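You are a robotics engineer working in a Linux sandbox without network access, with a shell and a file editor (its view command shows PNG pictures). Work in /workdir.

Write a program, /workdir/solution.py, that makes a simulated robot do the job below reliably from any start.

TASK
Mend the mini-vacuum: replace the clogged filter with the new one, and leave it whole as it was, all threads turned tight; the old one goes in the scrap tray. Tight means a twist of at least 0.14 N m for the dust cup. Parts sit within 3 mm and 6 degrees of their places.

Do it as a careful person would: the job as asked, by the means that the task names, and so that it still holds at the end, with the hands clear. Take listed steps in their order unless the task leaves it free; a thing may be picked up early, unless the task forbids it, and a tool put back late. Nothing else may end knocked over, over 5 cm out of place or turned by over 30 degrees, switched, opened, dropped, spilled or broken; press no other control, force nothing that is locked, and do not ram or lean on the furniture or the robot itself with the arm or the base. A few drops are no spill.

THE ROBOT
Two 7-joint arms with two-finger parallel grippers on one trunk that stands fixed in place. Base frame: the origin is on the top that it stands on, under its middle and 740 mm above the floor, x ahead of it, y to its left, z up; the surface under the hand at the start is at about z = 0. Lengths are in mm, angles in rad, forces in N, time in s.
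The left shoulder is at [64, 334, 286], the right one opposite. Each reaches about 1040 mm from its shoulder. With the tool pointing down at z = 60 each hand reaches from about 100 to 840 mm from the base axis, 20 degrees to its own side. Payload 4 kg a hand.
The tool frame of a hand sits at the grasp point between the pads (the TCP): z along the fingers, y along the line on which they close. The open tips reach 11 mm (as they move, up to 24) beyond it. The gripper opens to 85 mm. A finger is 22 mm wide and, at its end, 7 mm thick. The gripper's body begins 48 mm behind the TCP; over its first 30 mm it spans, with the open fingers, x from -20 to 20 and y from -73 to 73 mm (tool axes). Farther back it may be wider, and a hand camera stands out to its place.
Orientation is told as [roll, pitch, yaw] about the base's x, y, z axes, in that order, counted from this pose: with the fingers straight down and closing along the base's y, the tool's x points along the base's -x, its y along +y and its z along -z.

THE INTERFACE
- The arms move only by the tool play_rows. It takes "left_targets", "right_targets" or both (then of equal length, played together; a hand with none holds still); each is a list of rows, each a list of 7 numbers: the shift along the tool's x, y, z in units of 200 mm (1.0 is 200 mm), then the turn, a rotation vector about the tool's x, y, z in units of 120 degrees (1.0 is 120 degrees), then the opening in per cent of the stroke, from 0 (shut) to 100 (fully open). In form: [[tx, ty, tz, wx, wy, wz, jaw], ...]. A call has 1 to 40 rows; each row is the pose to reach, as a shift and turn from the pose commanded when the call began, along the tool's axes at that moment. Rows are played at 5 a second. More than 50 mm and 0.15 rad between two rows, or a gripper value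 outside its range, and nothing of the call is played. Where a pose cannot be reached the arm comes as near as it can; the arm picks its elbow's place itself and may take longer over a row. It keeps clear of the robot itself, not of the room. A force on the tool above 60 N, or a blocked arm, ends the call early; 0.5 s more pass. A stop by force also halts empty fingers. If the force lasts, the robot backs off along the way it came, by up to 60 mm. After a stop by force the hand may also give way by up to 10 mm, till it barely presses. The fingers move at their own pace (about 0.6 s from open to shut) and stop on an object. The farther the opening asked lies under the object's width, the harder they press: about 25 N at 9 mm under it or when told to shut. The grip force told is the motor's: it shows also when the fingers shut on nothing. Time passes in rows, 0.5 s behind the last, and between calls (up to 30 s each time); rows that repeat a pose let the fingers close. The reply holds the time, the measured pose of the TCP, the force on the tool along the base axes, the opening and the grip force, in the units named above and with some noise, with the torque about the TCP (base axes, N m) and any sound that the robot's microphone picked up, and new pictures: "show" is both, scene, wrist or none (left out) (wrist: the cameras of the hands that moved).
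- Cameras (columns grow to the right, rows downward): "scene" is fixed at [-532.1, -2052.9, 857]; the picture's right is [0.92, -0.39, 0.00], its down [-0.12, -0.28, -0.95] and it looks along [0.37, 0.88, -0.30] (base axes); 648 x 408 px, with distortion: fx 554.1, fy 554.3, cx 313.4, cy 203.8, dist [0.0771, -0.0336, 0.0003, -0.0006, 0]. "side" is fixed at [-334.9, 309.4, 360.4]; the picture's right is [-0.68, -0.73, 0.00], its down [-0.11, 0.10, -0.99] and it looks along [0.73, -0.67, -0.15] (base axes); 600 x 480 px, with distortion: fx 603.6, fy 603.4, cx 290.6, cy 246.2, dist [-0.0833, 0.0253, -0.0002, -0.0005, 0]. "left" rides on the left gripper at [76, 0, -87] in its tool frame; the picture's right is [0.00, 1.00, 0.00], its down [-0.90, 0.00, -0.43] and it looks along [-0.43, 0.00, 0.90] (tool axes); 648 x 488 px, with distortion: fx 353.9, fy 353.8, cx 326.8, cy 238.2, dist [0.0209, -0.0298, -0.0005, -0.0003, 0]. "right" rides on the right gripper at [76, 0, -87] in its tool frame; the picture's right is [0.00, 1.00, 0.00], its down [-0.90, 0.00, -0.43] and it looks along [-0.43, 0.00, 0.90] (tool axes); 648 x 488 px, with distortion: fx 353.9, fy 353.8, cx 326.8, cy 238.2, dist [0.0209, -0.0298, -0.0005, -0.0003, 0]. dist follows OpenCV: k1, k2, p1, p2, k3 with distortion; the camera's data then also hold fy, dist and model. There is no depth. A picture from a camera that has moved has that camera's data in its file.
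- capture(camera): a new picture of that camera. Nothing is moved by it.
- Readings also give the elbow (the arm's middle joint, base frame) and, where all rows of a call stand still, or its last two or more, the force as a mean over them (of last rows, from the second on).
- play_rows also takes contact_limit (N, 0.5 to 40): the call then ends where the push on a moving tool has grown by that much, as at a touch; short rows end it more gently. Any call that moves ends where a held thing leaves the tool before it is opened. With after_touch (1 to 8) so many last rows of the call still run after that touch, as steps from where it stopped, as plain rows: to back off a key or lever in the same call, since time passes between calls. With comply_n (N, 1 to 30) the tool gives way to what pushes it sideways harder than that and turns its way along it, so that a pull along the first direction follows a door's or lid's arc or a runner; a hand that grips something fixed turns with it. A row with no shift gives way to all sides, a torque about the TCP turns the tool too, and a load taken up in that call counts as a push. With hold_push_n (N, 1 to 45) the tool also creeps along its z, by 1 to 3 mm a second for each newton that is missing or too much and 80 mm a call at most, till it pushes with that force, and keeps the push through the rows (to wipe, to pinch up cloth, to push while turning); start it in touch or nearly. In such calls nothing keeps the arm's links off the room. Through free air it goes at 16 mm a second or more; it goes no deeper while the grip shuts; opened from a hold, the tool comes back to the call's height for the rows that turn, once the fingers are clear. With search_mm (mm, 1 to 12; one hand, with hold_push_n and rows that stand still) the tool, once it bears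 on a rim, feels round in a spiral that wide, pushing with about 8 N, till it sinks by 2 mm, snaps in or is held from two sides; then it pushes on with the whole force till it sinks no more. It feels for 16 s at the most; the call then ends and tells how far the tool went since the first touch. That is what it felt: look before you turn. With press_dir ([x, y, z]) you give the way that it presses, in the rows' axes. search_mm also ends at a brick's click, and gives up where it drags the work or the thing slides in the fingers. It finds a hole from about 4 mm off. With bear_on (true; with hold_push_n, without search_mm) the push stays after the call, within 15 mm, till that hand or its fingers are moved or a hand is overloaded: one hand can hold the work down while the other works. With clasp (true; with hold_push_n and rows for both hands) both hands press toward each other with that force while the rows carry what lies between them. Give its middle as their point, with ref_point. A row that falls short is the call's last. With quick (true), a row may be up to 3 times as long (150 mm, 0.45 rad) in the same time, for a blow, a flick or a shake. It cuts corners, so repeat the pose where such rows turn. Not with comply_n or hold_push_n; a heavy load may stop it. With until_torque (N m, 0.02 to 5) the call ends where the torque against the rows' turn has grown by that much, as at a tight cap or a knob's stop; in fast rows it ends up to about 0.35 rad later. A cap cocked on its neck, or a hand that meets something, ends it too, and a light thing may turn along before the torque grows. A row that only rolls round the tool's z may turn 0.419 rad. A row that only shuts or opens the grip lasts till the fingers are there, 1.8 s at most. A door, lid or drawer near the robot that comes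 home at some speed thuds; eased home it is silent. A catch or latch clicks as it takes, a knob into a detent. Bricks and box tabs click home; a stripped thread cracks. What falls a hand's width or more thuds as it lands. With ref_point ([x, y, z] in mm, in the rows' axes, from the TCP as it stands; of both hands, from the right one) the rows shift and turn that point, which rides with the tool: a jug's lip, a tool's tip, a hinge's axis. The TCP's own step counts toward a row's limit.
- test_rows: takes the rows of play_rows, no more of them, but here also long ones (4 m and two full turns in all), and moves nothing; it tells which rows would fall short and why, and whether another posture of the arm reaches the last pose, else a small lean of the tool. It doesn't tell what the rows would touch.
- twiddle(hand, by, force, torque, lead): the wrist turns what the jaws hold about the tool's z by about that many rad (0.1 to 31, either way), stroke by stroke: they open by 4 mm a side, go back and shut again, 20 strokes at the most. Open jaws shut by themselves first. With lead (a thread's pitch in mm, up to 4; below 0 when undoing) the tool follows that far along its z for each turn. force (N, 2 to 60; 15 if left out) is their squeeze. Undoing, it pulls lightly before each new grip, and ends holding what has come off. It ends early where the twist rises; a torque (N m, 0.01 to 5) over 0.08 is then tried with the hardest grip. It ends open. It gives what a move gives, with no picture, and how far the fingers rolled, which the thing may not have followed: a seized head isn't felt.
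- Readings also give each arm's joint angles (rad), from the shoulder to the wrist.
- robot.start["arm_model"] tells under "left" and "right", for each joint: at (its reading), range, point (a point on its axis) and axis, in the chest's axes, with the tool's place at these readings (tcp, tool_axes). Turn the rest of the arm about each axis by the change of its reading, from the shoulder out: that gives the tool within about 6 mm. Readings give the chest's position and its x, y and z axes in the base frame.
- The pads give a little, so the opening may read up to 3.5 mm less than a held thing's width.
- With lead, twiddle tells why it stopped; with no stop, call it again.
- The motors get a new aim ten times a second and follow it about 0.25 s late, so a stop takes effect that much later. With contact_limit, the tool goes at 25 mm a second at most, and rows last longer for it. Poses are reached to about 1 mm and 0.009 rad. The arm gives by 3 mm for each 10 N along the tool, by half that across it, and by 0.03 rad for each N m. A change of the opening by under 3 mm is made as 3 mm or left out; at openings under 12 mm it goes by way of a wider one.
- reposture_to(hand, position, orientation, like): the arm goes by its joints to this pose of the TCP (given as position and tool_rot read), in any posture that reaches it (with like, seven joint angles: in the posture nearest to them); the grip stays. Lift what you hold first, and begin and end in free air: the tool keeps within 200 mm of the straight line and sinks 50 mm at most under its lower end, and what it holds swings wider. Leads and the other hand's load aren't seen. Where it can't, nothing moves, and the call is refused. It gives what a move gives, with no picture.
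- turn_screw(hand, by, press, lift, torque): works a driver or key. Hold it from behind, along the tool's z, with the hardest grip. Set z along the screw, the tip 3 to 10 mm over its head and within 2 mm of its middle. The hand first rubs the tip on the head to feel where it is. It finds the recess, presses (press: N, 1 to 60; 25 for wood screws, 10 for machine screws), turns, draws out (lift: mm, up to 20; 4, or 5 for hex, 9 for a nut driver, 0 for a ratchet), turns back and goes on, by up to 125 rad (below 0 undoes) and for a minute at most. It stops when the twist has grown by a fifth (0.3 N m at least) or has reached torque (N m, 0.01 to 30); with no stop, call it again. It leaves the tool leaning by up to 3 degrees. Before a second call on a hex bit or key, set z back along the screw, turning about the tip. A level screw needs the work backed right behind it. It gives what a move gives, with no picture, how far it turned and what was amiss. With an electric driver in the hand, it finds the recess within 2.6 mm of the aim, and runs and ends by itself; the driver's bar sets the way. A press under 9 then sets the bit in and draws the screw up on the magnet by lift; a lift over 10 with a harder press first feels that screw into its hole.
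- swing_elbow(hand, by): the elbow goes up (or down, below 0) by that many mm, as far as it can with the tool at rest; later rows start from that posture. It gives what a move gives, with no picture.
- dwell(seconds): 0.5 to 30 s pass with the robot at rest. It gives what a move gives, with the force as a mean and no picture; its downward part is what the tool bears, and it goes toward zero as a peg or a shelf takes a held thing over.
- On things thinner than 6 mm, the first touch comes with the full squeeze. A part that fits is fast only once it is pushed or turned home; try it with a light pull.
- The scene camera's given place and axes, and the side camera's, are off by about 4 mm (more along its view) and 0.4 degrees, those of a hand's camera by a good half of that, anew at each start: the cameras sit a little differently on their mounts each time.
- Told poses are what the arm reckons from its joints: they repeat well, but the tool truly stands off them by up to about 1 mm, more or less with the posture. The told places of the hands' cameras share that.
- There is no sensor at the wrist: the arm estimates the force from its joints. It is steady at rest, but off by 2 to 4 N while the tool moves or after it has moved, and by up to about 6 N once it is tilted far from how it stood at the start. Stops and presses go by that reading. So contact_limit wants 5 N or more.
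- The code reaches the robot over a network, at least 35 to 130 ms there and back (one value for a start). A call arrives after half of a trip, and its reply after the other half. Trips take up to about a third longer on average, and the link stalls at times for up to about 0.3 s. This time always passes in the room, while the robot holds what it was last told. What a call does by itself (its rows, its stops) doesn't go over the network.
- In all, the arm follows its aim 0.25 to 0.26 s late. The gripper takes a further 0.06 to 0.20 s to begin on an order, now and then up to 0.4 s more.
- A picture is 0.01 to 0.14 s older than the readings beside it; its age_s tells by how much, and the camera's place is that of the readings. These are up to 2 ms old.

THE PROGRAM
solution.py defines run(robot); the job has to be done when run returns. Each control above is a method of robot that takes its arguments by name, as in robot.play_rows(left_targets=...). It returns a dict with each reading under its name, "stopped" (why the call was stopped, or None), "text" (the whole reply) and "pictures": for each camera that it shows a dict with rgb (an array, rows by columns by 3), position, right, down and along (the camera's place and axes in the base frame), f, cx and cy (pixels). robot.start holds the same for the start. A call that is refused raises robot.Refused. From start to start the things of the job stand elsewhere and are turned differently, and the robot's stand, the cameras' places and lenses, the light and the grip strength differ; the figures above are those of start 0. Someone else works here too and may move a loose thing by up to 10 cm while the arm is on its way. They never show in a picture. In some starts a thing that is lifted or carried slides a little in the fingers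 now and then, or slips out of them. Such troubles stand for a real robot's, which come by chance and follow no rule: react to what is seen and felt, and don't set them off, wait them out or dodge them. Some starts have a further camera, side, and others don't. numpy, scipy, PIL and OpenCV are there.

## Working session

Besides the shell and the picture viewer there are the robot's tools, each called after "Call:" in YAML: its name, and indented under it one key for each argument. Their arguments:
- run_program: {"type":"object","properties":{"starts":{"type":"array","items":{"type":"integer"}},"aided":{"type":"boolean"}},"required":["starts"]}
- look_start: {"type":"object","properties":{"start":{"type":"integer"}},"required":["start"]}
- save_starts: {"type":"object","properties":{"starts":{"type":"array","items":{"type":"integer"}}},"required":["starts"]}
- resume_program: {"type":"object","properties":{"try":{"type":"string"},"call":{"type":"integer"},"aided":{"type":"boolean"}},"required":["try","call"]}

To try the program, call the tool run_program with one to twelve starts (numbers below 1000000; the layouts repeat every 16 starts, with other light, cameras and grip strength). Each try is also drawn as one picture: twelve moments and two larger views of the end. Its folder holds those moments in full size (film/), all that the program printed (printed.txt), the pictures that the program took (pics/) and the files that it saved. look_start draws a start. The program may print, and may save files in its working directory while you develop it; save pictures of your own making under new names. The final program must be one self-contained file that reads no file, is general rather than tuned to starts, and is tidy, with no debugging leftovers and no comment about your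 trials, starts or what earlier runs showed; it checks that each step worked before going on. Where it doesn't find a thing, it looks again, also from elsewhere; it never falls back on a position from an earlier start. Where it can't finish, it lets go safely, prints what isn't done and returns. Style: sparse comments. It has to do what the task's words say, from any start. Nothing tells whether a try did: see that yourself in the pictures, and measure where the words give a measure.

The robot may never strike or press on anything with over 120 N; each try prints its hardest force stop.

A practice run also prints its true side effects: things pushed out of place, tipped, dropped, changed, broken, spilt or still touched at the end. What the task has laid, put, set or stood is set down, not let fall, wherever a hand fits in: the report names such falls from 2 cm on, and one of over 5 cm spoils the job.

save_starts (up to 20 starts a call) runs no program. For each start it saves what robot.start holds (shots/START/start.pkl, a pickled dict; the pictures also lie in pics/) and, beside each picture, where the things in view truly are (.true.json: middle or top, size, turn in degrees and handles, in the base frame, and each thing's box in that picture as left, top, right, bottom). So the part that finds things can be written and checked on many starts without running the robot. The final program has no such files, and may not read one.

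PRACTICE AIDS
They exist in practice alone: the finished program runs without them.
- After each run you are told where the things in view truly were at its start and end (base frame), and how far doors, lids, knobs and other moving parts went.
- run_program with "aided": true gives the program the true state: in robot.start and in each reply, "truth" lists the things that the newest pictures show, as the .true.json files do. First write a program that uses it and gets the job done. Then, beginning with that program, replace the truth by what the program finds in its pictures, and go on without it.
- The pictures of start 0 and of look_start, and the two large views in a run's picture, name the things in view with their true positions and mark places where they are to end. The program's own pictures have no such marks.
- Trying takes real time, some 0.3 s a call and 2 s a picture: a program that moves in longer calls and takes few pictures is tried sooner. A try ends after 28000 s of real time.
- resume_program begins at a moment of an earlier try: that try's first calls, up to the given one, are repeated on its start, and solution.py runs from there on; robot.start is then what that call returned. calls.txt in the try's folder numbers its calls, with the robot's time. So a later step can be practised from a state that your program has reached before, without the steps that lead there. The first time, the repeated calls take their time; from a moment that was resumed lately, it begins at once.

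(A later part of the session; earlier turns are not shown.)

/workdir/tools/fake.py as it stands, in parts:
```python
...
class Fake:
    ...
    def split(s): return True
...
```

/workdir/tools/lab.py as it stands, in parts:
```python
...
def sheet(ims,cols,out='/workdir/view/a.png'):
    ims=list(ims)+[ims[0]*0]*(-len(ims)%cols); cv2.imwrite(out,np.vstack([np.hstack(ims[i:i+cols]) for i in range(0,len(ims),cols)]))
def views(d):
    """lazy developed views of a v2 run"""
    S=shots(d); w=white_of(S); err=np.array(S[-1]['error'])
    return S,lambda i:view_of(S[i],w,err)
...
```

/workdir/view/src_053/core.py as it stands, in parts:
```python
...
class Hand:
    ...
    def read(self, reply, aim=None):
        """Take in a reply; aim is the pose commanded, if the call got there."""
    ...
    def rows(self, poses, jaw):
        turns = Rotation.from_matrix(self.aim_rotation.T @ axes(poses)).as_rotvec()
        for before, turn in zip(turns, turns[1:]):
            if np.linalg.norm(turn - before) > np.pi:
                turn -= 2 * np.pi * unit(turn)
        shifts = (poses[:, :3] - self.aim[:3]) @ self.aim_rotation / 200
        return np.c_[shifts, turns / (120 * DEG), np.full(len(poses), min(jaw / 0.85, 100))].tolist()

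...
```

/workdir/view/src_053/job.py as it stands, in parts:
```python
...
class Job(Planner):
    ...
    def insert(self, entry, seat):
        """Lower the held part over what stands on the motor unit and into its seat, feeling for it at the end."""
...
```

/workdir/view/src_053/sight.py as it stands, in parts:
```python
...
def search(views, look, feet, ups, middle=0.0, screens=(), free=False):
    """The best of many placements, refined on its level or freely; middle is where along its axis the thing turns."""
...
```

Call:
run_program:
  starts: [540,541,542,543,544,545,546,547,548,549,550,551]

```text
start 540: the program ran to its end; ended at 416 s after 226 calls; force stops 0; side effects: none; picture: runs/053_start540/film.png
truly, at the start (base frame, mm): vacuum motor unit middle [330.0, -200.0, 69.0], turned -90.0 degrees; new filter middle [189.0, -360.0, 30.0], turned -156.0 degrees; dust cup middle [330.0, -200.0, 168.0], turned -90.0 degrees; crevice nozzle middle [330.0, -200.0, 227.0], turned -90.0 degrees; scrap top [299.0, -335.0, 4.0], turned -98.0 degrees; yellow spray head middle [335.0, 9.0, 56.0], turned -90.0 degrees; blue spray head middle [410.0, 9.0, 56.0], turned -90.0 degrees; green spray head middle [485.0, 9.0, 56.0], turned -90.0 degrees; dosing cup middle [255.0, -5.0, 28.0], turned -90.0 degrees; peg board middle [410.0, 5.0, 26.0], turned -90.0 degrees; mophead leaflet middle [439.0, -660.0, 133.0], turned -90.0 degrees; green screw collar middle [255.0, 70.0, 18.0], turned -90.0 degrees; swivel post middle [220.0, -450.0, 28.0], turned 0.0 degrees; vacuum leaflet middle [654.0, -199.0, 133.0], turned -87.0 degrees; yellow screw collar middle [255.0, 140.0, 18.0], turned -90.0 degrees; scrap tray middle [299.0,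 -335.0, 15.0], turned -98.0 degrees
truly, at the end (base frame, mm): vacuum motor unit middle [330.0, -200.0, 69.0], turned -92.0 degrees; new filter middle [330.0, -200.0, 140.0], turned -125.0 degrees; dust cup middle [330.0, -200.0, 168.0], turned -90.0 degrees; crevice nozzle middle [330.0, -200.0, 227.0], turned -90.0 degrees; clogged filter middle [315.0, -335.0, 34.0], turned -126.0 degrees; scrap top [299.0, -335.0, 4.0], turned -98.0 degrees; yellow spray head middle [335.0, 9.0, 56.0], turned -90.0 degrees; sprayer leaflet middle [669.0, 250.0, 133.0], turned -90.0 degrees; dosing cup middle [255.0, -5.0, 28.0], turned -90.0 degrees; blue spray head middle [410.0, 9.0, 56.0], turned -90.0 degrees; scrap tray middle [299.0, -335.0, 15.0], turned -98.0 degrees; green spray head middle [485.0, 9.0, 56.0], turned -90.0 degrees; green screw collar middle [255.0, 70.0, 18.0], turned -90.0 degrees; peg board middle [410.0, 5.0, 26.0], turned -90.0 degrees
calls 226 sim 415 real 751 cpu 34  Done:

start 541: the program ran to its end; ended at 468 s after 241 calls; force stops 0; side effects: none; picture: runs/053_start541/film.png
truly, at the start (base frame, mm): vacuum motor unit middle [280.0, -250.0, 69.0], turned -90.0 degrees; new filter middle [340.0, -195.0, 30.0], turned -22.0 degrees; dust cup middle [280.0, -250.0, 168.0], turned -90.0 degrees; crevice nozzle middle [280.0, -250.0, 227.0], turned -90.0 degrees; scrap top [411.0, -343.0, 4.0], turned -88.0 degrees; mophead leaflet middle [389.0, -710.0, 133.0], turned -90.0 degrees; light switch rocker middle [735.0, -700.0, 453.0], turned to 7.0 degrees (shut -7.0, open 7.0); blue spray head middle [360.0, -41.0, 56.0], turned -90.0 degrees; green spray head middle [435.0, -41.0, 56.0], turned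 -90.0 degrees; yellow spray head middle [285.0, -41.0, 56.0], turned -90.0 degrees; swivel post middle [170.0, -500.0, 28.0], turned 0.0 degrees; scrap tray middle [411.0, -343.0, 15.0], turned -88.0 degrees; peg board middle [360.0, -45.0, 26.0], turned -90.0 degrees
truly, at the end (base frame, mm): vacuum motor unit middle [279.0, -249.0, 69.0], turned -94.0 degrees; new filter middle [279.0, -250.0, 140.0], turned -14.0 degrees; dust cup middle [279.0, -249.0, 168.0], turned -93.0 degrees; crevice nozzle middle [279.0, -249.0, 227.0], turned -93.0 degrees; clogged filter middle [411.0, -344.0, 34.0], turned -133.0 degrees; scrap top [411.0, -343.0, 4.0], turned -88.0 degrees; yellow spray head middle [285.0, -41.0, 56.0], turned -90.0 degrees; sprayer leaflet middle [619.0, 200.0, 133.0], turned -90.0 degrees; blue spray head middle [360.0, -41.0, 56.0], turned -90.0 degrees; dosing cup middle [205.0, -55.0, 28.0], turned -90.0 degrees; green spray head middle [435.0, -41.0, 56.0], turned -90.0 degrees; green screw collar middle [205.0, 20.0, 18.0], turned -90.0 degrees; peg board middle [360.0, -45.0, 26.0], turned -90.0 degrees; scrap tray middle [411.0, -343.0, 15.0], turned -88.0 degrees
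truly, parts that move: light switch rocker turns from -7 (shut) to 7 (open) degrees: 7 at the start, 7 to 7 on the way, 7 at the end
calls 241 sim 468 real 820 cpu 53  the mesh shroud is not where it was. | Done:

start 542: the program ran to its end; ended at 430 s after 231 calls; force stops 0; side effects: none; picture: runs/053_start542/film.png
truly, at the start (base frame, mm): vacuum motor unit middle [230.0, -200.0, 69.0], turned -90.0 degrees; new filter middle [102.0, -176.0, 30.0], turned -139.0 degrees; dust cup middle [230.0, -200.0, 168.0], turned -90.0 degrees; crevice nozzle middle [230.0, -200.0, 227.0], turned -90.0 degrees; scrap top [254.0, -326.0, 4.0], turned 166.0 degrees; light switch rocker middle [685.0, -650.0, 453.0], turned to 7.0 degrees (shut -7.0, open 7.0); green spray head middle [385.0, 9.0, 56.0], turned -90.0 degrees; blue spray head middle [310.0, 9.0, 56.0], turned -90.0 degrees; vacuum leaflet middle [558.0, -307.0, 133.0], turned -93.0 degrees; mophead leaflet middle [339.0, -660.0, 133.0], turned -90.0 degrees; yellow spray head middle [235.0, 9.0, 56.0], turned -90.0 degrees; peg board middle [310.0, 5.0, 26.0], turned -90.0 degrees; sprayer leaflet middle [569.0, 250.0, 133.0], turned -90.0 degrees
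truly, at the end (base frame, mm): vacuum motor unit middle [230.0, -200.0, 69.0], turned -94.0 degrees; new filter middle [230.0, -200.0, 140.0], turned -178.0 degrees; dust cup middle [230.0, -200.0, 168.0], turned -95.0 degrees; crevice nozzle middle [230.0, -200.0, 227.0], turned -95.0 degrees; clogged filter middle [255.0, -325.0, 34.0], turned -79.0 degrees; scrap top [254.0, -326.0, 4.0], turned 166.0 degrees; sprayer leaflet middle [569.0, 250.0, 133.0], turned -90.0 degrees; yellow spray head middle [235.0, 9.0, 56.0], turned -90.0 degrees; dosing cup middle [155.0, -5.0, 28.0], turned -90.0 degrees; blue spray head middle [310.0, 9.0, 56.0], turned -90.0 degrees; scrap tray middle [254.0, -326.0, 15.0], turned 166.0 degrees; green spray head middle [385.0, 9.0, 56.0], turned -90.0 degrees; green screw collar middle [155.0, 70.0, 18.0], turned -90.0 degrees; peg board middle [310.0, 5.0, 26.0], turned -90.0 degrees
truly, parts that move: light switch rocker turns from -7 (shut) to 7 (open) degrees: 7 at the start, 7 to 7 on the way, 7 at the end
calls 231 sim 430 real 800 cpu 33  Done:

start 543: the program ran to its end; ended at 446 s after 239 calls; force stops 0; side effects: none; picture: runs/053_start543/film.png
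truly, at the start (base frame, mm): vacuum motor unit middle [280.0, -200.0, 69.0], turned -90.0 degrees; new filter middle [159.0, -286.0, 30.0], turned 150.0 degrees; dust cup middle [280.0, -200.0, 168.0], turned -90.0 degrees; crevice nozzle middle [280.0, -200.0, 227.0], turned -90.0 degrees; scrap top [376.0, -353.0, 4.0], turned -67.0 degrees; blue spray head middle [360.0, 9.0, 56.0], turned -90.0 degrees; green spray head middle [435.0, 9.0, 56.0], turned -90.0 degrees; yellow spray head middle [285.0, 9.0, 56.0], turned -90.0 degrees; scrap tray middle [376.0, -353.0, 15.0], turned -67.0 degrees; light switch rocker middle [735.0, -650.0, 453.0], turned to 7.0 degrees (shut -7.0, open 7.0); peg board middle [360.0, 5.0, 26.0], turned -90.0 degrees; mophead leaflet middle [389.0, -660.0, 133.0], turned -90.0 degrees
truly, at the end (base frame, mm): vacuum motor unit middle [280.0, -201.0, 69.0], turned -89.0 degrees; new filter middle [281.0, -201.0, 140.0], turned -168.0 degrees; dust cup middle [280.0, -201.0, 168.0], turned -89.0 degrees; crevice nozzle middle [280.0, -201.0, 227.0], turned -89.0 degrees; clogged filter middle [376.0, -354.0, 34.0], turned -126.0 degrees; scrap top [376.0, -353.0, 4.0], turned -67.0 degrees; yellow spray head middle [285.0, 9.0, 56.0], turned -90.0 degrees; sprayer leaflet middle [619.0, 250.0, 133.0], turned -90.0 degrees; dosing cup middle [205.0, -5.0, 28.0], turned -90.0 degrees; blue spray head middle [360.0, 9.0, 56.0], turned -90.0 degrees; green spray head middle [435.0, 9.0, 56.0], turned -90.0 degrees; green screw collar middle [205.0, 70.0, 18.0], turned -90.0 degrees; peg board middle [360.0, 5.0, 26.0], turned -90.0 degrees; scrap tray middle [376.0, -353.0, 15.0], turned -67.0 degrees
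truly, parts that move: light switch rocker turns from -7 (shut) to 7 (open) degrees: 7 at the start, 7 to 7 on the way, 7 at the end
calls 239 sim 446 real 776 cpu 46  the foam sleeve slipped out of the fingers. | Done:

start 544: the program ran to its end; ended at 410 s after 227 calls; force stops 0; side effects: none; picture: runs/053_start544/film.png
truly, at the start (base frame, mm): vacuum motor unit middle [230.0, -200.0, 69.0], turned -90.0 degrees; new filter middle [144.0, -363.0, 30.0], turned -21.0 degrees; dust cup middle [230.0, -200.0, 168.0], turned -90.0 degrees; crevice nozzle middle [230.0, -200.0, 227.0], turned -90.0 degrees; scrap top [274.0, -344.0, 4.0], turned -104.0 degrees; mophead leaflet middle [339.0, -660.0, 133.0], turned -90.0 degrees; light switch rocker middle [685.0, -650.0, 453.0], turned to 7.0 degrees (shut -7.0, open 7.0); green spray head middle [385.0, 9.0, 56.0], turned -90.0 degrees; blue spray head middle [310.0, 9.0, 56.0], turned -90.0 degrees; yellow spray head middle [235.0, 9.0, 56.0], turned -90.0 degrees; peg board middle [310.0, 5.0, 26.0], turned -90.0 degrees
truly, at the end (base frame, mm): vacuum motor unit middle [230.0, -200.0, 69.0], turned -89.0 degrees; new filter middle [230.0, -200.0, 140.0], turned 29.0 degrees; dust cup middle [230.0, -200.0, 168.0], turned -90.0 degrees; crevice nozzle middle [230.0, -200.0, 227.0], turned -90.0 degrees; clogged filter middle [274.0, -342.0, 34.0], turned -138.0 degrees; scrap top [274.0, -344.0, 4.0], turned -104.0 degrees; sprayer leaflet middle [569.0, 250.0, 133.0], turned -90.0 degrees; yellow spray head middle [235.0, 9.0, 56.0], turned -90.0 degrees; dosing cup middle [155.0, -5.0, 28.0], turned -90.0 degrees; blue spray head middle [310.0, 9.0, 56.0],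 turned -90.0 degrees; scrap tray middle [274.0, -344.0, 15.0], turned -104.0 degrees; green spray head middle [385.0, 9.0, 56.0], turned -90.0 degrees; green screw collar middle [155.0, 70.0, 18.0], turned -90.0 degrees; peg board middle [310.0, 5.0, 26.0], turned -90.0 degrees
truly, parts that move: light switch rocker turns from -7 (shut) to 7 (open) degrees: 7 at the start, 7 to 7 on the way, 7 at the end
calls 227 sim 410 real 763 cpu 33  Done:

start 545: the program ran to its end; ended at 434 s after 235 calls; force stops 0; side effects: none; picture: runs/053_start545/film.png
truly, at the start (base frame, mm): vacuum motor unit middle [280.0, -200.0, 69.0], turned -90.0 degrees; new filter middle [310.0, -80.0, 30.0], turned -118.0 degrees; dust cup middle [280.0, -200.0, 168.0], turned -90.0 degrees; crevice nozzle middle [280.0, -200.0, 227.0], turned -90.0 degrees; scrap top [249.0, -328.0, 4.0], turned -89.0 degrees; mophead leaflet middle [389.0, -660.0, 133.0], turned -90.0 degrees; blue spray head middle [360.0, 9.0, 56.0], turned -90.0 degrees; green spray head middle [435.0, 9.0, 56.0], turned -90.0 degrees; light switch rocker middle [735.0, -650.0, 453.0], turned to 7.0 degrees (shut -7.0, open 7.0); yellow spray head middle [285.0, 9.0, 56.0], turned -90.0 degrees; scrap tray middle [249.0, -328.0, 15.0], turned -89.0 degrees; vacuum leaflet middle [605.0, -192.0, 133.0], turned -90.0 degrees; swivel post middle [170.0, -450.0, 28.0], turned 0.0 degrees; peg board middle [360.0, 5.0, 26.0], turned -90.0 degrees
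truly, at the end (base frame, mm): vacuum motor unit middle [280.0, -201.0, 69.0], turned -90.0 degrees; new filter middle [280.0, -201.0, 140.0], turned -175.0 degrees; dust cup middle [280.0, -201.0, 168.0], turned -90.0 degrees; crevice nozzle middle [280.0, -201.0, 227.0], turned -90.0 degrees; clogged filter middle [251.0, -328.0, 34.0], turned -96.0 degrees; scrap top [249.0, -328.0, 4.0], turned -89.0 degrees; yellow spray head middle [285.0, 9.0, 56.0], turned -90.0 degrees; sprayer leaflet middle [619.0, 250.0, 133.0], turned -90.0 degrees; dosing cup middle [205.0, -5.0, 28.0], turned -90.0 degrees; blue spray head middle [360.0, 9.0, 56.0], turned -90.0 degrees; scrap tray middle [249.0, -328.0, 15.0], turned -89.0 degrees; green spray head middle [435.0, 9.0, 56.0], turned -90.0 degrees; green screw collar middle [205.0, 70.0, 18.0], turned -90.0 degrees; peg board middle [360.0, 5.0, 26.0], turned -90.0 degrees
truly, parts that move: light switch rocker turns from -7 (shut) to 7 (open) degrees: 7 at the start, 7 to 7 on the way, 7 at the end
calls 235 sim 434 real 765 cpu 35  Done:

start 546: the program ran to its end; ended at 504 s after 264 calls; force stops 0; side effects: none; picture: runs/053_start546/film.png
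truly, at the start (base frame, mm): vacuum motor unit middle [230.0, -200.0, 69.0], turned -90.0 degrees; new filter middle [188.0, -133.0, 30.0], turned 31.0 degrees; dust cup middle [230.0, -200.0, 168.0], turned -90.0 degrees; crevice nozzle middle [230.0, -200.0, 227.0], turned -90.0 degrees; scrap top [229.0, -348.0, 4.0], turned -94.0 degrees; green spray head middle [385.0, 9.0, 56.0], turned -90.0 degrees; mophead leaflet middle [339.0, -660.0, 133.0], turned -90.0 degrees; blue spray head middle [310.0, 9.0, 56.0], turned -90.0 degrees; vacuum leaflet middle [560.0, -231.0, 133.0], turned -90.0 degrees; yellow spray head middle [235.0, 9.0, 56.0], turned -90.0 degrees; peg board middle [310.0, 5.0, 26.0], turned -90.0 degrees; scrap tray middle [229.0, -348.0, 15.0], turned -94.0 degrees; sprayer leaflet middle [569.0, 250.0, 133.0], turned -90.0 degrees; swivel post middle [120.0, -450.0, 28.0], turned 0.0 degrees
truly, at the end (base frame, mm): vacuum motor unit middle [229.0, -199.0, 69.0], turned -91.0 degrees; new filter middle [229.0, -199.0, 140.0], turned -26.0 degrees; dust cup middle [229.0, -199.0, 168.0], turned 103.0 degrees; crevice nozzle middle [229.0, -199.0, 227.0], turned 103.0 degrees; clogged filter middle [229.0, -344.0, 34.0], turned -156.0 degrees; scrap top [229.0, -348.0, 4.0], turned -94.0 degrees; sprayer leaflet middle [569.0, 250.0, 133.0], turned -90.0 degrees; yellow spray head middle [235.0, 9.0, 56.0], turned -90.0 degrees; dosing cup middle [155.0, -5.0, 28.0], turned -90.0 degrees; blue spray head middle [310.0, 9.0, 56.0], turned -90.0 degrees; scrap tray middle [229.0, -348.0, 15.0], turned -94.0 degrees; green spray head middle [385.0, 9.0, 56.0], turned -90.0 degrees; green screw collar middle [155.0, 70.0, 18.0], turned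 -90.0 degrees; peg board middle [310.0, 5.0, 26.0], turned -90.0 degrees
calls 264 sim 504 real 907 cpu 55  the dust cup slipped out of the fingers. | Done:

start 547: the program ran to its end; ended at 431 s after 232 calls; force stops 13, the hardest at 72 N; side effects: none; picture: runs/053_start547/film.png
truly, at the start (base frame, mm): vacuum motor unit middle [230.0, -200.0, 69.0], turned -90.0 degrees; new filter middle [155.0, -143.0, 30.0], turned 159.0 degrees; dust cup middle [230.0, -200.0, 168.0], turned -90.0 degrees; crevice nozzle middle [230.0, -200.0, 227.0], turned -90.0 degrees; scrap top [279.0, -344.0, 4.0], turned -59.0 degrees; green spray head middle [385.0, 9.0, 56.0], turned -90.0 degrees; light switch rocker middle [685.0, -650.0, 453.0], turned to 7.0 degrees (shut -7.0, open 7.0); mophead leaflet middle [339.0, -660.0, 133.0], turned -90.0 degrees; blue spray head middle [310.0, 9.0, 56.0], turned -90.0 degrees; vacuum leaflet middle [556.0, -226.0, 133.0], turned -92.0 degrees; yellow spray head middle [235.0, 9.0, 56.0], turned -90.0 degrees; peg board middle [310.0, 5.0, 26.0], turned -90.0 degrees; scrap tray middle [279.0, -344.0, 15.0], turned -59.0 degrees; sprayer leaflet middle [569.0, 250.0, 133.0], turned -90.0 degrees
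truly, at the end (base frame, mm): vacuum motor unit middle [404.0, -221.0, 61.0], turned 121.0 degrees; new filter middle [404.0, -221.0, 132.0], turned -66.0 degrees; dust cup middle [404.0, -221.0, 166.0], turned -61.0 degrees; crevice nozzle middle [404.0, -221.0, 225.0], turned -62.0 degrees; clogged filter middle [281.0, -343.0, 34.0], turned -120.0 degrees; scrap top [279.0, -344.0, 4.0], turned -59.0 degrees; vacuum leaflet middle [556.0, -226.0, 133.0], turned -92.0 degrees; scrap tray middle [279.0, -344.0, 15.0], turned -59.0 degrees; green spray head middle [385.0, 9.0, 56.0], turned -90.0 degrees; blue spray head middle [310.0, 9.0, 56.0], turned -90.0 degrees; sprayer leaflet middle [569.0, 250.0, 133.0], turned -90.0 degrees; yellow spray head middle [235.0, 9.0, 56.0], turned -90.0 degrees; peg board middle [310.0, 5.0, 26.0], turned -90.0 degrees; dosing cup middle [155.0, -5.0, 28.0], turned -90.0 degrees
truly, parts that move: light switch rocker turns from -7 (shut) to 7 (open) degrees: 7 at the start, 7 to 7 on the way, 7 at the end
calls 232 sim 431 real 735 cpu 32  the right arm was stopped on its way: stopped in row 2 (right hand): t | the right arm was stopped on its way: stopped in row 2 (right hand): t | the right arm was stopped on its way: stopped in row 2 (right hand): t | the right arm was stopped on its way: stopped in row 2 (right hand): t | Stopped, because the right arm was stopped on its way: stopped in row

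start 548: the program ran to its end; ended at 407 s after 226 calls; force stops 0; side effects: none; picture: runs/053_start548/film.png
truly, at the start (base frame, mm): vacuum motor unit middle [280.0, -200.0, 69.0], turned -90.0 degrees; new filter middle [184.0, -147.0, 30.0], turned 19.0 degrees; dust cup middle [280.0, -200.0, 168.0], turned -90.0 degrees; crevice nozzle middle [280.0, -200.0, 227.0], turned -90.0 degrees; scrap top [229.0, -332.0, 4.0], turned -114.0 degrees; mophead leaflet middle [389.0, -660.0, 133.0], turned -90.0 degrees; light switch rocker middle [735.0, -650.0, 453.0], turned to 7.0 degrees (shut -7.0, open 7.0); blue spray head middle [360.0, 9.0, 56.0], turned -90.0 degrees; green spray head middle [435.0, 9.0, 56.0], turned -90.0 degrees; yellow spray head middle [285.0, 9.0, 56.0], turned -90.0 degrees; swivel post middle [170.0, -450.0, 28.0], turned 0.0 degrees; mop frame middle [140.0, -645.0, 24.0], turned -90.0 degrees; peg board middle [360.0, 5.0, 26.0], turned -90.0 degrees; scrap tray middle [229.0, -332.0, 15.0], turned -114.0 degrees
truly, at the end (base frame, mm): vacuum motor unit middle [280.0, -199.0, 69.0], turned -91.0 degrees; new filter middle [279.0, -199.0, 140.0], turned -48.0 degrees; dust cup middle [280.0, -199.0, 168.0], turned -91.0 degrees; crevice nozzle middle [280.0, -199.0, 227.0], turned -91.0 degrees; clogged filter middle [229.0, -330.0, 34.0], turned -139.0 degrees; scrap top [229.0, -332.0, 4.0], turned -114.0 degrees; yellow spray head middle [285.0, 9.0, 56.0], turned -90.0 degrees; sprayer leaflet middle [619.0, 250.0, 133.0], turned -90.0 degrees; dosing cup middle [205.0, -5.0, 28.0], turned -90.0 degrees; blue spray head middle [360.0, 9.0, 56.0], turned -90.0 degrees; scrap tray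 middle [229.0, -332.0, 15.0], turned -114.0 degrees; green spray head middle [435.0, 9.0, 56.0], turned -90.0 degrees; green screw collar middle [205.0, 70.0, 18.0], turned -90.0 degrees; peg board middle [360.0, 5.0, 26.0], turned -90.0 degrees
truly, parts that move: light switch rocker turns from -7 (shut) to 7 (open) degrees: 7 at the start, 7 to 7 on the way, 7 at the end
calls 226 sim 407 real 710 cpu 36  Done:

start 549: the program ran to its end; ended at 499 s after 243 calls; force stops 0; side effects: none; picture: runs/053_start549/film.png
truly, at the start (base frame, mm): vacuum motor unit middle [280.0, -200.0, 69.0], turned -90.0 degrees; new filter middle [165.0, -236.0, 30.0], turned -57.0 degrees; dust cup middle [280.0, -200.0, 168.0], turned -90.0 degrees; crevice nozzle middle [280.0, -200.0, 227.0], turned -90.0 degrees; scrap top [377.0, -364.0, 4.0], turned -87.0 degrees; mophead leaflet middle [389.0, -660.0, 133.0], turned -90.0 degrees; scrap tray middle [377.0, -364.0, 15.0], turned -87.0 degrees; blue spray head middle [360.0, 9.0, 56.0], turned -90.0 degrees; green spray head middle [435.0, 9.0, 56.0], turned -90.0 degrees; swivel post middle [170.0, -450.0, 28.0], turned 0.0 degrees; yellow spray head middle [285.0, 9.0, 56.0], turned -90.0 degrees; vacuum leaflet middle [599.0, -290.0, 133.0], turned -90.0 degrees; light switch rocker middle [735.0, -650.0, 453.0], turned to 7.0 degrees (shut -7.0, open 7.0); mop frame middle [140.0, -645.0, 24.0], turned -90.0 degrees; cloth gripper middle [90.0, -450.0, 8.0], turned -90.0 degrees; peg board middle [360.0, 5.0, 26.0], turned -90.0 degrees
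truly, at the end (base frame, mm): vacuum motor unit middle [280.0, -200.0, 69.0], turned -86.0 degrees; new filter middle [279.0, -200.0, 140.0], turned -116.0 degrees; dust cup middle [280.0, -200.0, 168.0], turned -90.0 degrees; crevice nozzle middle [280.0, -200.0, 227.0], turned -90.0 degrees; clogged filter middle [378.0, -366.0, 34.0], turned -85.0 degrees; scrap top [377.0, -364.0, 4.0], turned -87.0 degrees; sprayer leaflet middle [619.0, 250.0, 133.0], turned -90.0 degrees; scrap tray middle [377.0, -364.0, 15.0], turned -87.0 degrees; swivel post middle [170.0, -450.0, 28.0], turned 0.0 degrees; yellow spray head middle [285.0, 9.0, 56.0], turned -90.0 degrees; green spray head middle [435.0, 9.0, 56.0], turned -90.0 degrees; blue spray head middle [360.0, 9.0, 56.0], turned -90.0 degrees; cloth gripper middle [90.0, -450.0, 8.0], turned -90.0 degrees; dosing cup middle [205.0, -5.0, 28.0], turned -90.0 degrees; vacuum leaflet middle [599.0, -290.0, 133.0], turned -90.0 degrees
truly, parts that move: light switch rocker turns from -7 (shut) to 7 (open) degrees: 7 at the start, 7 to 7 on the way, 7 at the end
calls 243 sim 499 real 881 cpu 46  the foam sleeve is not where it was. | Done:

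start 550: the program ran to its end; ended at 413 s after 227 calls; force stops 0; side effects: none; picture: runs/053_start550/film.png
truly, at the start (base frame, mm): vacuum motor unit middle [330.0, -200.0, 69.0], turned -90.0 degrees; new filter middle [188.0, -392.0, 30.0], turned 53.0 degrees; dust cup middle [330.0, -200.0, 168.0], turned -90.0 degrees; crevice nozzle middle [330.0, -200.0, 227.0], turned -90.0 degrees; scrap top [330.0, -357.0, 4.0], turned -95.0 degrees; mophead leaflet middle [439.0, -660.0, 133.0], turned -90.0 degrees; swivel post middle [220.0, -450.0, 28.0], turned 0.0 degrees; scrap tray middle [330.0, -357.0, 15.0], turned -95.0 degrees; blue spray head middle [410.0, 9.0, 56.0], turned -90.0 degrees; yellow spray head middle [335.0, 9.0, 56.0], turned -90.0 degrees; green spray head middle [485.0, 9.0, 56.0], turned -90.0 degrees; mop frame middle [190.0, -645.0, 24.0], turned -90.0 degrees; cloth gripper middle [140.0, -450.0, 8.0], turned -90.0 degrees; dosing cup middle [255.0, -5.0, 28.0], turned -90.0 degrees; peg board middle [410.0, 5.0, 26.0], turned -90.0 degrees
truly, at the end (base frame, mm): vacuum motor unit middle [330.0, -199.0, 69.0], turned -87.0 degrees; new filter middle [330.0, -199.0, 140.0], turned 167.0 degrees; dust cup middle [330.0, -199.0, 168.0], turned -89.0 degrees; crevice nozzle middle [330.0, -199.0, 227.0], turned -89.0 degrees; clogged filter middle [330.0, -356.0, 34.0], turned -121.0 degrees; scrap top [330.0, -358.0, 4.0], turned -95.0 degrees; yellow spray head middle [335.0, 9.0, 56.0], turned -90.0 degrees; sprayer leaflet middle [669.0, 250.0, 133.0], turned -90.0 degrees; dosing cup middle [255.0, -5.0, 28.0], turned -90.0 degrees; blue spray head middle [410.0, 9.0, 56.0], turned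 -90.0 degrees; green spray head middle [485.0, 9.0, 56.0], turned -90.0 degrees; scrap tray middle [330.0, -358.0, 15.0], turned -95.0 degrees; green screw collar middle [255.0, 70.0, 18.0], turned -90.0 degrees; peg board middle [410.0, 5.0, 26.0], turned -90.0 degrees
calls 227 sim 413 real 760 cpu 29  Done:

start 551: the program ran to its end; ended at 450 s after 247 calls; force stops 0; side effects: none; picture: runs/053_start551/film.png
truly, at the start (base frame, mm): vacuum motor unit middle [280.0, -300.0, 69.0], turned -90.0 degrees; new filter middle [140.0, -341.0, 30.0], turned -48.0 degrees; dust cup middle [280.0, -300.0, 168.0], turned -90.0 degrees; crevice nozzle middle [280.0, -300.0, 227.0], turned -90.0 degrees; scrap top [269.0, -428.0, 4.0], turned 15.0 degrees; green spray head middle [435.0, -91.0, 56.0], turned -90.0 degrees; blue spray head middle [360.0, -91.0, 56.0], turned -90.0 degrees; yellow spray head middle [285.0, -91.0, 56.0], turned -90.0 degrees; mophead leaflet middle [389.0, -760.0, 133.0], turned -90.0 degrees; peg board middle [360.0, -95.0, 26.0], turned -90.0 degrees; vacuum leaflet middle [609.0, -313.0, 133.0], turned -90.0 degrees; sprayer leaflet middle [619.0, 150.0, 133.0], turned -90.0 degrees; light switch rocker middle [735.0, -750.0, 453.0], turned to 7.0 degrees (shut -7.0, open 7.0); dosing cup middle [205.0, -105.0, 28.0], turned -90.0 degrees; green screw collar middle [205.0, -30.0, 18.0], turned -90.0 degrees; yellow screw collar middle [205.0, 40.0, 18.0], turned -90.0 degrees
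truly, at the end (base frame, mm): vacuum motor unit middle [279.0, -301.0, 69.0], turned -90.0 degrees; new filter middle [279.0, -301.0, 140.0], turned -24.0 degrees; dust cup middle [279.0, -301.0, 168.0], turned -89.0 degrees; crevice nozzle middle [279.0, -301.0, 227.0], turned -89.0 degrees; clogged filter middle [268.0, -426.0, 34.0], turned -150.0 degrees; scrap top [269.0, -428.0, 4.0], turned 15.0 degrees; yellow spray head middle [285.0, -91.0, 56.0], turned -90.0 degrees; sprayer leaflet middle [619.0, 150.0, 133.0], turned -90.0 degrees; blue spray head middle [360.0, -91.0, 56.0], turned -90.0 degrees; dosing cup middle [205.0, -105.0, 28.0], turned -90.0 degrees; green spray head middle [435.0, -91.0, 56.0], turned -90.0 degrees; scrap tray middle [269.0, -428.0, 15.0], turned 15.0 degrees; green screw collar middle [205.0, -30.0, 18.0], turned -90.0 degrees; peg board middle [360.0, -95.0, 26.0], turned -90.0 degrees; yellow bottle middle [450.0, 360.0, 61.0], turned -90.0 degrees
truly, parts that move: light switch rocker turns from -7 (shut) to 7 (open) degrees: 7 at the start, 7 to 7 on the way, 7 at the end
calls 247 sim 450 real 788 cpu 44  the foam sleeve is not where it was. | Done:
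```

```bash
cd /workdir; grep -n "Trying\|Stopped" runs/053_start547/log.txt | cut -c1-200 | head -8; n=$(grep -n "Trying" runs/053_start547/log.txt | head -1 | cut -d: -f1); sed -n "$((n-52)),$((n+8))p" runs/053_start547/log.txt | cut -c1-260
```

```text
239:Trying again: the mesh shroud is not where it was.
245:Trying again: something is in the way of the dust cup.
247:Trying again: the right arm was stopped on its way: stopped in row 9 (right hand): the force on the tool passed its limit at 65 N (the readings are from after the stop); the commanded pose is now 
249:Trying again: the right arm was stopped on its way: stopped in row 2 (right hand): the force on the tool passed its limit at 67 N (the readings are from after the stop); the commanded pose is now 
251:Trying again: the right arm was stopped on its way: stopped in row 2 (right hand): the force on the tool passed its limit at 66 N (the readings are from after the stop); the commanded pose is now 
253:Trying again: the right arm was stopped on its way: stopped in row 2 (right hand): the force on the tool passed its limit at 67 N (the readings are from after the stop); the commanded pose is now 
255:Trying again: the right arm was stopped on its way: stopped in row 2 (right hand): the force on the tool passed its limit at 64 N (the readings are from after the stop); the commanded pose is now 
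257:Trying again: the right arm was stopped on its way: stopped in row 2 (right hand): the force on the tool passed its limit at 63 N (the readings are from after the stop); the commanded pose is now 
   locate mesh shroud 0.73 table at[352.3 -117.1 0.0]
164 t303 R  approach<grasp p[352.3 -117.5 41.9] r[-0.00 0.00 -1.99] F[-0.5 0.8 2.4] o61.3 ff0.1 q7 0.3
165 t305 R  grip<grasp p[352.2 -117.6 41.9] r[0.00 0.00 -1.99] F[0.3 1.0 2.6] o42.4 ff43.4 q7 0.2
166 t306 R  comes_free<lift p[352.6 -117.6 56.7] r[0.00 0.00 -1.99] F[1.8 1.4 1.1] o42.4 ff44.1 q7 0.3
167 t308 R  rise<lift p[352.5 -117.1 127.4] r[0.00 0.00 -1.99] F[-0.4 1.4 -1.5] o42.4 ff43.9 q7 0.3
168 PIC#40 watch_held<lift 
   held mesh shroud 0.66 0.66 0.66 0.55 in[0.5 0.2 41.4] slant0.0 hand at[352.9 -116.7 86.0]
170 t313 R  travel<go_above p[198.5 -222.0 244.5] r[0.00 -0.00 -2.52] F[0.6 2.7 1.0] o42.4 ff43.7 q7 0.1
171 PIC#41 watch_held<fit_on 
   held mesh shroud 0.63 0.63 0.45 0.50 in[0.6 0.2 41.5] slant0.2 hand at[199.0 -222.0 203.0]
   locate foam sleeve 0.78 stand at[231.2 -199.1 118.0]
   seat 0.78 230.8 -199.3 0.5 0.2
172 t315 R  insert<fit_on p[230.5 -199.1 244.2] r[0.00 -0.00 -2.52] F[-0.8 1.4 1.3] o42.4 ff43.6 q7 0.1
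173 t317 R  insert<fit_on p[230.4 -199.7 225.3] r[0.00 -0.00 -2.52] F[-0.4 1.5 1.9] o42.4 ff43.1 q7 0.0
174 t320 R  insert<fit_on p[230.8 -199.0 203.0] r[0.00 -0.00 -2.52] F[-0.5 3.0 -0.7] o42.4 ff43.2 q7 0.0 stopped in row 10 (right hand): TOUCH
175 t326 R  insert<fit_on p[230.7 -199.9 159.9] r[0.00 -0.00 -2.52] F[1.2 1.3 1.9] o42.4 ff43.8 q7 -0.0 the right tool went since the first touch: [-1.0, -1.1, -11.0] stopped in row 2 (right hand): it sank and bears again, or is held from two sides
   insert mesh shroud True off 0.5 -0.5 0.4
176 t327 R  grip<let_go p[230.7 -199.9 159.8] r[-0.00 0.00 -2.52] F[1.4 1.6 1.0] o61.3 ff0.1 q7 -0.0
177 t330 R  rise<let_go p[230.4 -200.6 244.4] r[0.00 0.00 -2.52] F[-0.3 2.7 -1.8] o61.3 ff0.0 q7 0.1
178 PIC#42 fit_on<advance 
   locate mesh shroud 1.00 stand at[231.0 -199.6 118.0]
180 t333 R  travel<go_above p[366.8 -272.6 169.9] r[-0.01 0.00 -2.62] F[-0.3 0.1 2.1] o74.0 ff0.2 q7 0.3
181 PIC#43 approach<grasp 
   locate dust cup 0.76 table at[367.6 -272.6 0.0]
182 t336 R  approach<grasp p[367.4 -272.4 126.7] r[-0.01 0.00 -2.62] F[0.4 2.6 1.7] o74.0 ff0.0 q7 0.3
183 PIC#44 approach<grasp 
   locate dust cup 0.69 table at[367.4 -272.5 0.0]
184 t339 R  approach<grasp p[367.5 -273.0 84.6] r[-0.01 0.00 -2.62] F[1.2 2.1 2.3] o74.0 ff0.1 q7 0.3
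185 t340 R  grip<grasp p[367.4 -272.9 84.7] r[0.00 0.00 -2.61] F[1.2 2.1 2.3] o55.6 ff43.8 q7 0.2
186 t341 R  comes_free<lift p[368.0 -272.3 100.0] r[0.01 0.00 -2.61] F[0.4 1.9 -1.3] o55.6 ff43.8 q7 0.3
187 t343 R  rise<lift p[367.3 -272.3 170.1] r[0.00 0.00 -2.61] F[-0.6 3.0 -0.8] o55.6 ff43.7 q7 0.3
188 PIC#45 watch_held<lift 
   held dust cup 0.66 0.72 0.66 0.70 in[-0.1 0.2 85.2] slant-0.2 hand at[367.6 -272.8 84.9]
190 t350 R  travel<go_above p[275.3 -211.6 293.9] r[0.00 0.00 -0.27] F[0.5 2.0 0.5] o55.6 ff43.7 q7 2.4
191 PIC#46 watch_held<fit_on 
   held dust cup 0.69 0.71 0.59 0.64 in[0.2 0.2 84.5] slant-0.6 hand at[275.0 -211.2 209.4]
   locate mesh shroud 0.85 stand at[230.8 -199.3 118.0]
   seat 0.85 230.8 -199.3 0.0 0.0
192 t352 R  insert<fit_on p[231.4 -199.8 293.2] r[0.00 0.01 -0.27] F[1.8 2.1 1.2] o55.6 ff44.1 q7 2.3
193 t354 R  insert<fit_on p[232.2 -199.8 268.5] r[0.00 0.01 -0.27] F[0.6 2.9 1.5] o55.6 ff44.2 q7 2.3
194 t359 R  insert<fit_on p[232.1 -198.9 215.1] r[0.00 0.01 -0.27] F[0.0 1.3 0.9] o55.6 ff44.2 q7 2.3 stopped in row 21 (right hand): TOUCH
195 t376 R  insert<fit_on p[232.2 -199.6 214.8] r[0.00 0.01 -0.29] F[-0.6 2.4 7.5] o55.6 ff43.7 q7 2.3 the right tool went since the first touch: [-0.3, -0.4, -0.3]
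196 t393 R  insert<fit_on p[231.5 -199.5 214.4] r[0.00 0.00 -0.26] F[-1.4 0.7 7.7] o55.6 ff43.1 q7 2.3 the right tool went since the first touch: [-0.8, 0.4, -0.4]
   insert dust cup False off 0.4 0.2 5.9
197 t395 R  rise<fit_on p[230.6 -200.2 291.7] r[0.00 0.01 -0.27] F[1.1 2.5 -4.2] o55.6 ff44.1 q7 2.3
198 PIC#47 watch_held<fit_on 
   held dust cup 0.64 0.68 0.54 0.54 in[1.0 0.2 87.2] slant-0.5 hand at[228.5 -199.4 204.6]
200 t397 R  travel<go_above p[278.0 -212.6 296.3] r[-0.01 0.01 -0.27] F[-0.5 2.1 -4.5] o55.6 ff43.2 q7 2.4
201 PIC#48 watch_held<fit_on 
   held dust cup 0.69 0.69 0.65 0.69 in[-0.0 0.3 88.0] slant-0.9 hand at[277.3 -212.7 208.3]
   locate mesh shroud 0.13 None at[230.8 -199.3 118.0]
   seat 0.13 None None
Trying again: the mesh shroud is not where it was.
203 t403 R  travel<go_above p[354.1 -114.4 198.3] r[0.01 0.04 -1.88] F[-5.8 -2.7 52.6] o55.1 ff43.7 q7 0.6
204 PIC#49 watch_held<put 
   held dust cup 0.33 0.63 0.61 0.63 in[-14.4 0.3 80.9] slant-9.8 hand at[352.2 -125.5 116.9] ax[0.02 0.13 0.99]
205 t405 R  lower<put p[355.5 -113.6 198.1] r[0.01 0.04 -1.88] F[-0.6 2.4 0.3] o55.1 ff43.7 q7 0.6 stops so far: 1, the hardest at 72 N stopped in row 3 (right hand): the force on the tool passed its limit at 72 N (the readings are from after the stop)
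   lower False off 3.4 3.3 116.0
Trying again: something is in the way of the dust cup.
207 t408 R  travel<go_above p[373.4 -237.4 199.6] r[-0.04 0.19 -2.83] F[1.8 2.1 -0.3] o55.1 ff44.1 q7 0.1 stops so far: 2, the hardest at 72 N stopped in row 9 (right hand): the force on the tool passed its limit at 65 N (the readings are from after the stop)
Trying again: the right arm was stopped on its way: stopped in row 9 (right hand): the force on the tool passed its limit at 65 N (the readings are from after the stop); the commanded pose is now the measured one.
```

View /workdir/runs/053_start547/film.png

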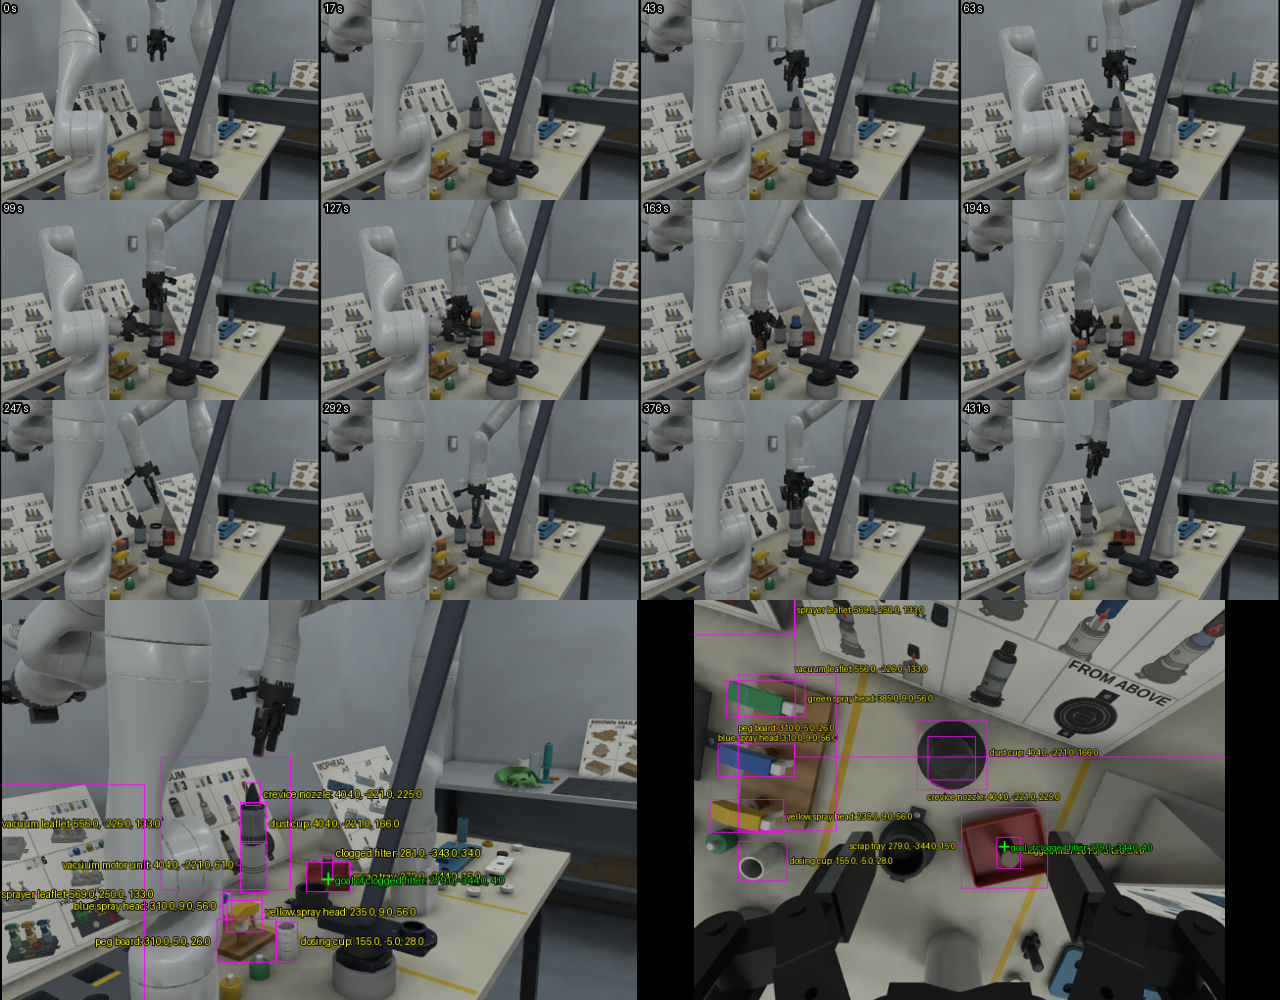

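```bash
cd /workdir && cat > /tmp/cupins.py <<'EOF'
import glob,re
for d in sorted(glob.glob('/workdir/runs/0[345]*_start*')):
    try: L=open(d+'/log.txt').read().split('\n')
    except Exception: continue
    for i,l in enumerate(L):
        if l.startswith('   insert dust cup'):
            j=i-1; rows=[]
            while 'insert<' in L[j]: rows.insert(0,L[j]); j-=1
            zs=[re.search(r'p\[\S+ \S+ (\S+)\].*?F\[([^\]]*)\]',x) for x in rows[2:]]
            print(d[-12:],l[19:],'|',' ; '.join(f'{z[1]} F{z[2]}' for z in zs), '|',re.findall(r'went since the first touch: (\[.*?\])',' '.join(rows)))
EOF
python3 /tmp/cupins.py > /tmp/ci.txt; wc -l /tmp/ci.txt; grep -c ";" /tmp/ci.txt; grep ";" /tmp/ci.txt | cut -c1-220 | head -40; grep -v ";" /tmp/ci.txt | awk '{print $6}' | sort -n | awk '{a[NR]=$1}END{print a[1],a[int(NR*.05)],a[int(NR/2)],a[int(NR*.95)],a[NR]}'
```

```text
88 /tmp/ci.txt
12
s/033_start2 True off 0.2 0.8 -3.0 | 214.5 F2.7 0.5 -0.6 ; 208.9 F-1.8 -4.2 8.9 | ['[-0.8, 1.0, -0.8]']
s/033_start7 True off 1.0 0.8 2.2 | 209.7 F-1.5 2.0 3.0 ; 208.8 F0.4 0.0 9.4 | ['[-0.2, 0.5, -0.9]']
038_start206 True off 1.2 1.4 2.0 | 209.2 F-1.5 -0.3 0.9 ; 208.1 F-2.8 -1.0 4.9 ; 207.3 F-0.6 -2.7 5.4 | ['[0.2, 0.4, -1.0]', '[0.2, 0.7, -0.8]']
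047_start418 True off 1.7 -0.4 -0.0 | 265.4 F-0.6 -0.8 -0.5 ; 214.8 F-0.7 -1.0 -0.1 ; 209.7 F-0.9 -3.0 8.5 | ['[0.0, -0.8, -49.7]', '[0.5, -0.4, -0.4]']
047_start430 True off 1.6 -0.6 1.1 | 271.2 F-1.9 -1.9 0.1 ; 216.7 F-1.0 -1.0 1.1 | ['[2.4, -1.2, -6.1]']
047_start431 True off 0.6 -0.7 2.2 | 212.7 F-0.5 1.2 1.3 ; 212.0 F-0.4 0.7 8.5 ; 211.4 F-2.5 0.9 8.0 | ['[-0.3, 0.1, -0.6]', '[0.8, -0.2, -0.6]']
048_start434 True off 0.5 0.0 -1.8 | 213.6 F0.7 -1.0 0.5 ; 208.4 F-2.8 -1.7 7.0 | ['[-0.1, -0.2, -1.1]']
048_start441 True off 1.4 -0.1 -2.0 | 213.9 F-0.9 -0.3 -0.8 ; 209.0 F-2.7 0.4 7.9 | ['[1.1, -0.1, -0.3]']
048_start443 True off 1.2 -0.0 -1.7 | 213.0 F-0.1 1.2 1.2 ; 207.4 F-0.4 -0.4 8.9 | ['[0.6, 0.0, -1.4]']
050_start517 True off 0.7 1.3 3.0 | 209.0 F0.2 0.8 1.9 ; 208.5 F1.2 0.5 10.1 ; 208.1 F0.0 -0.6 11.6 | ['[-0.1, 0.5, -0.4]', '[0.2, 0.5, -0.4]']
053_start547 False off 0.4 0.2 5.9 | 215.1 F0.0 1.3 0.9 ; 214.8 F-0.6 2.4 7.5 ; 214.4 F-1.4 0.7 7.7 | ['[-0.3, -0.4, -0.3]', '[-0.8, 0.4, -0.4]']
053_start549 True off 0.7 0.7 0.1 | 214.6 F0.3 -1.0 -0.1 ; 207.8 F1.0 -1.4 6.2 | ['[-0.2, 0.7, -1.5]']
-2.0 -1.8 0.2 2.2 66.0
```

```bash
cd /workdir && python3 - <<'EOF'
import sys; sys.path.insert(0,'/workdir/tools')
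from scene import *
S,V=views('/workdir/runs/053_start547')
ims=[cv2.resize((255*(V(i).picture['rgb'][:,:,::-1]/255.)**.65).astype(np.uint8),(648,488)) for i in (42,46,47,48)]
sheet(ims,2)
EOF
ls runs/053_start547/film
```

```text
00_0s.png
01_17s.png
02_43s.png
03_63s.png
04_99s.png
05_127s.png
06_163s.png
07_194s.png
08_247s.png
09_292s.png
10_376s.png
11_431s.png
```

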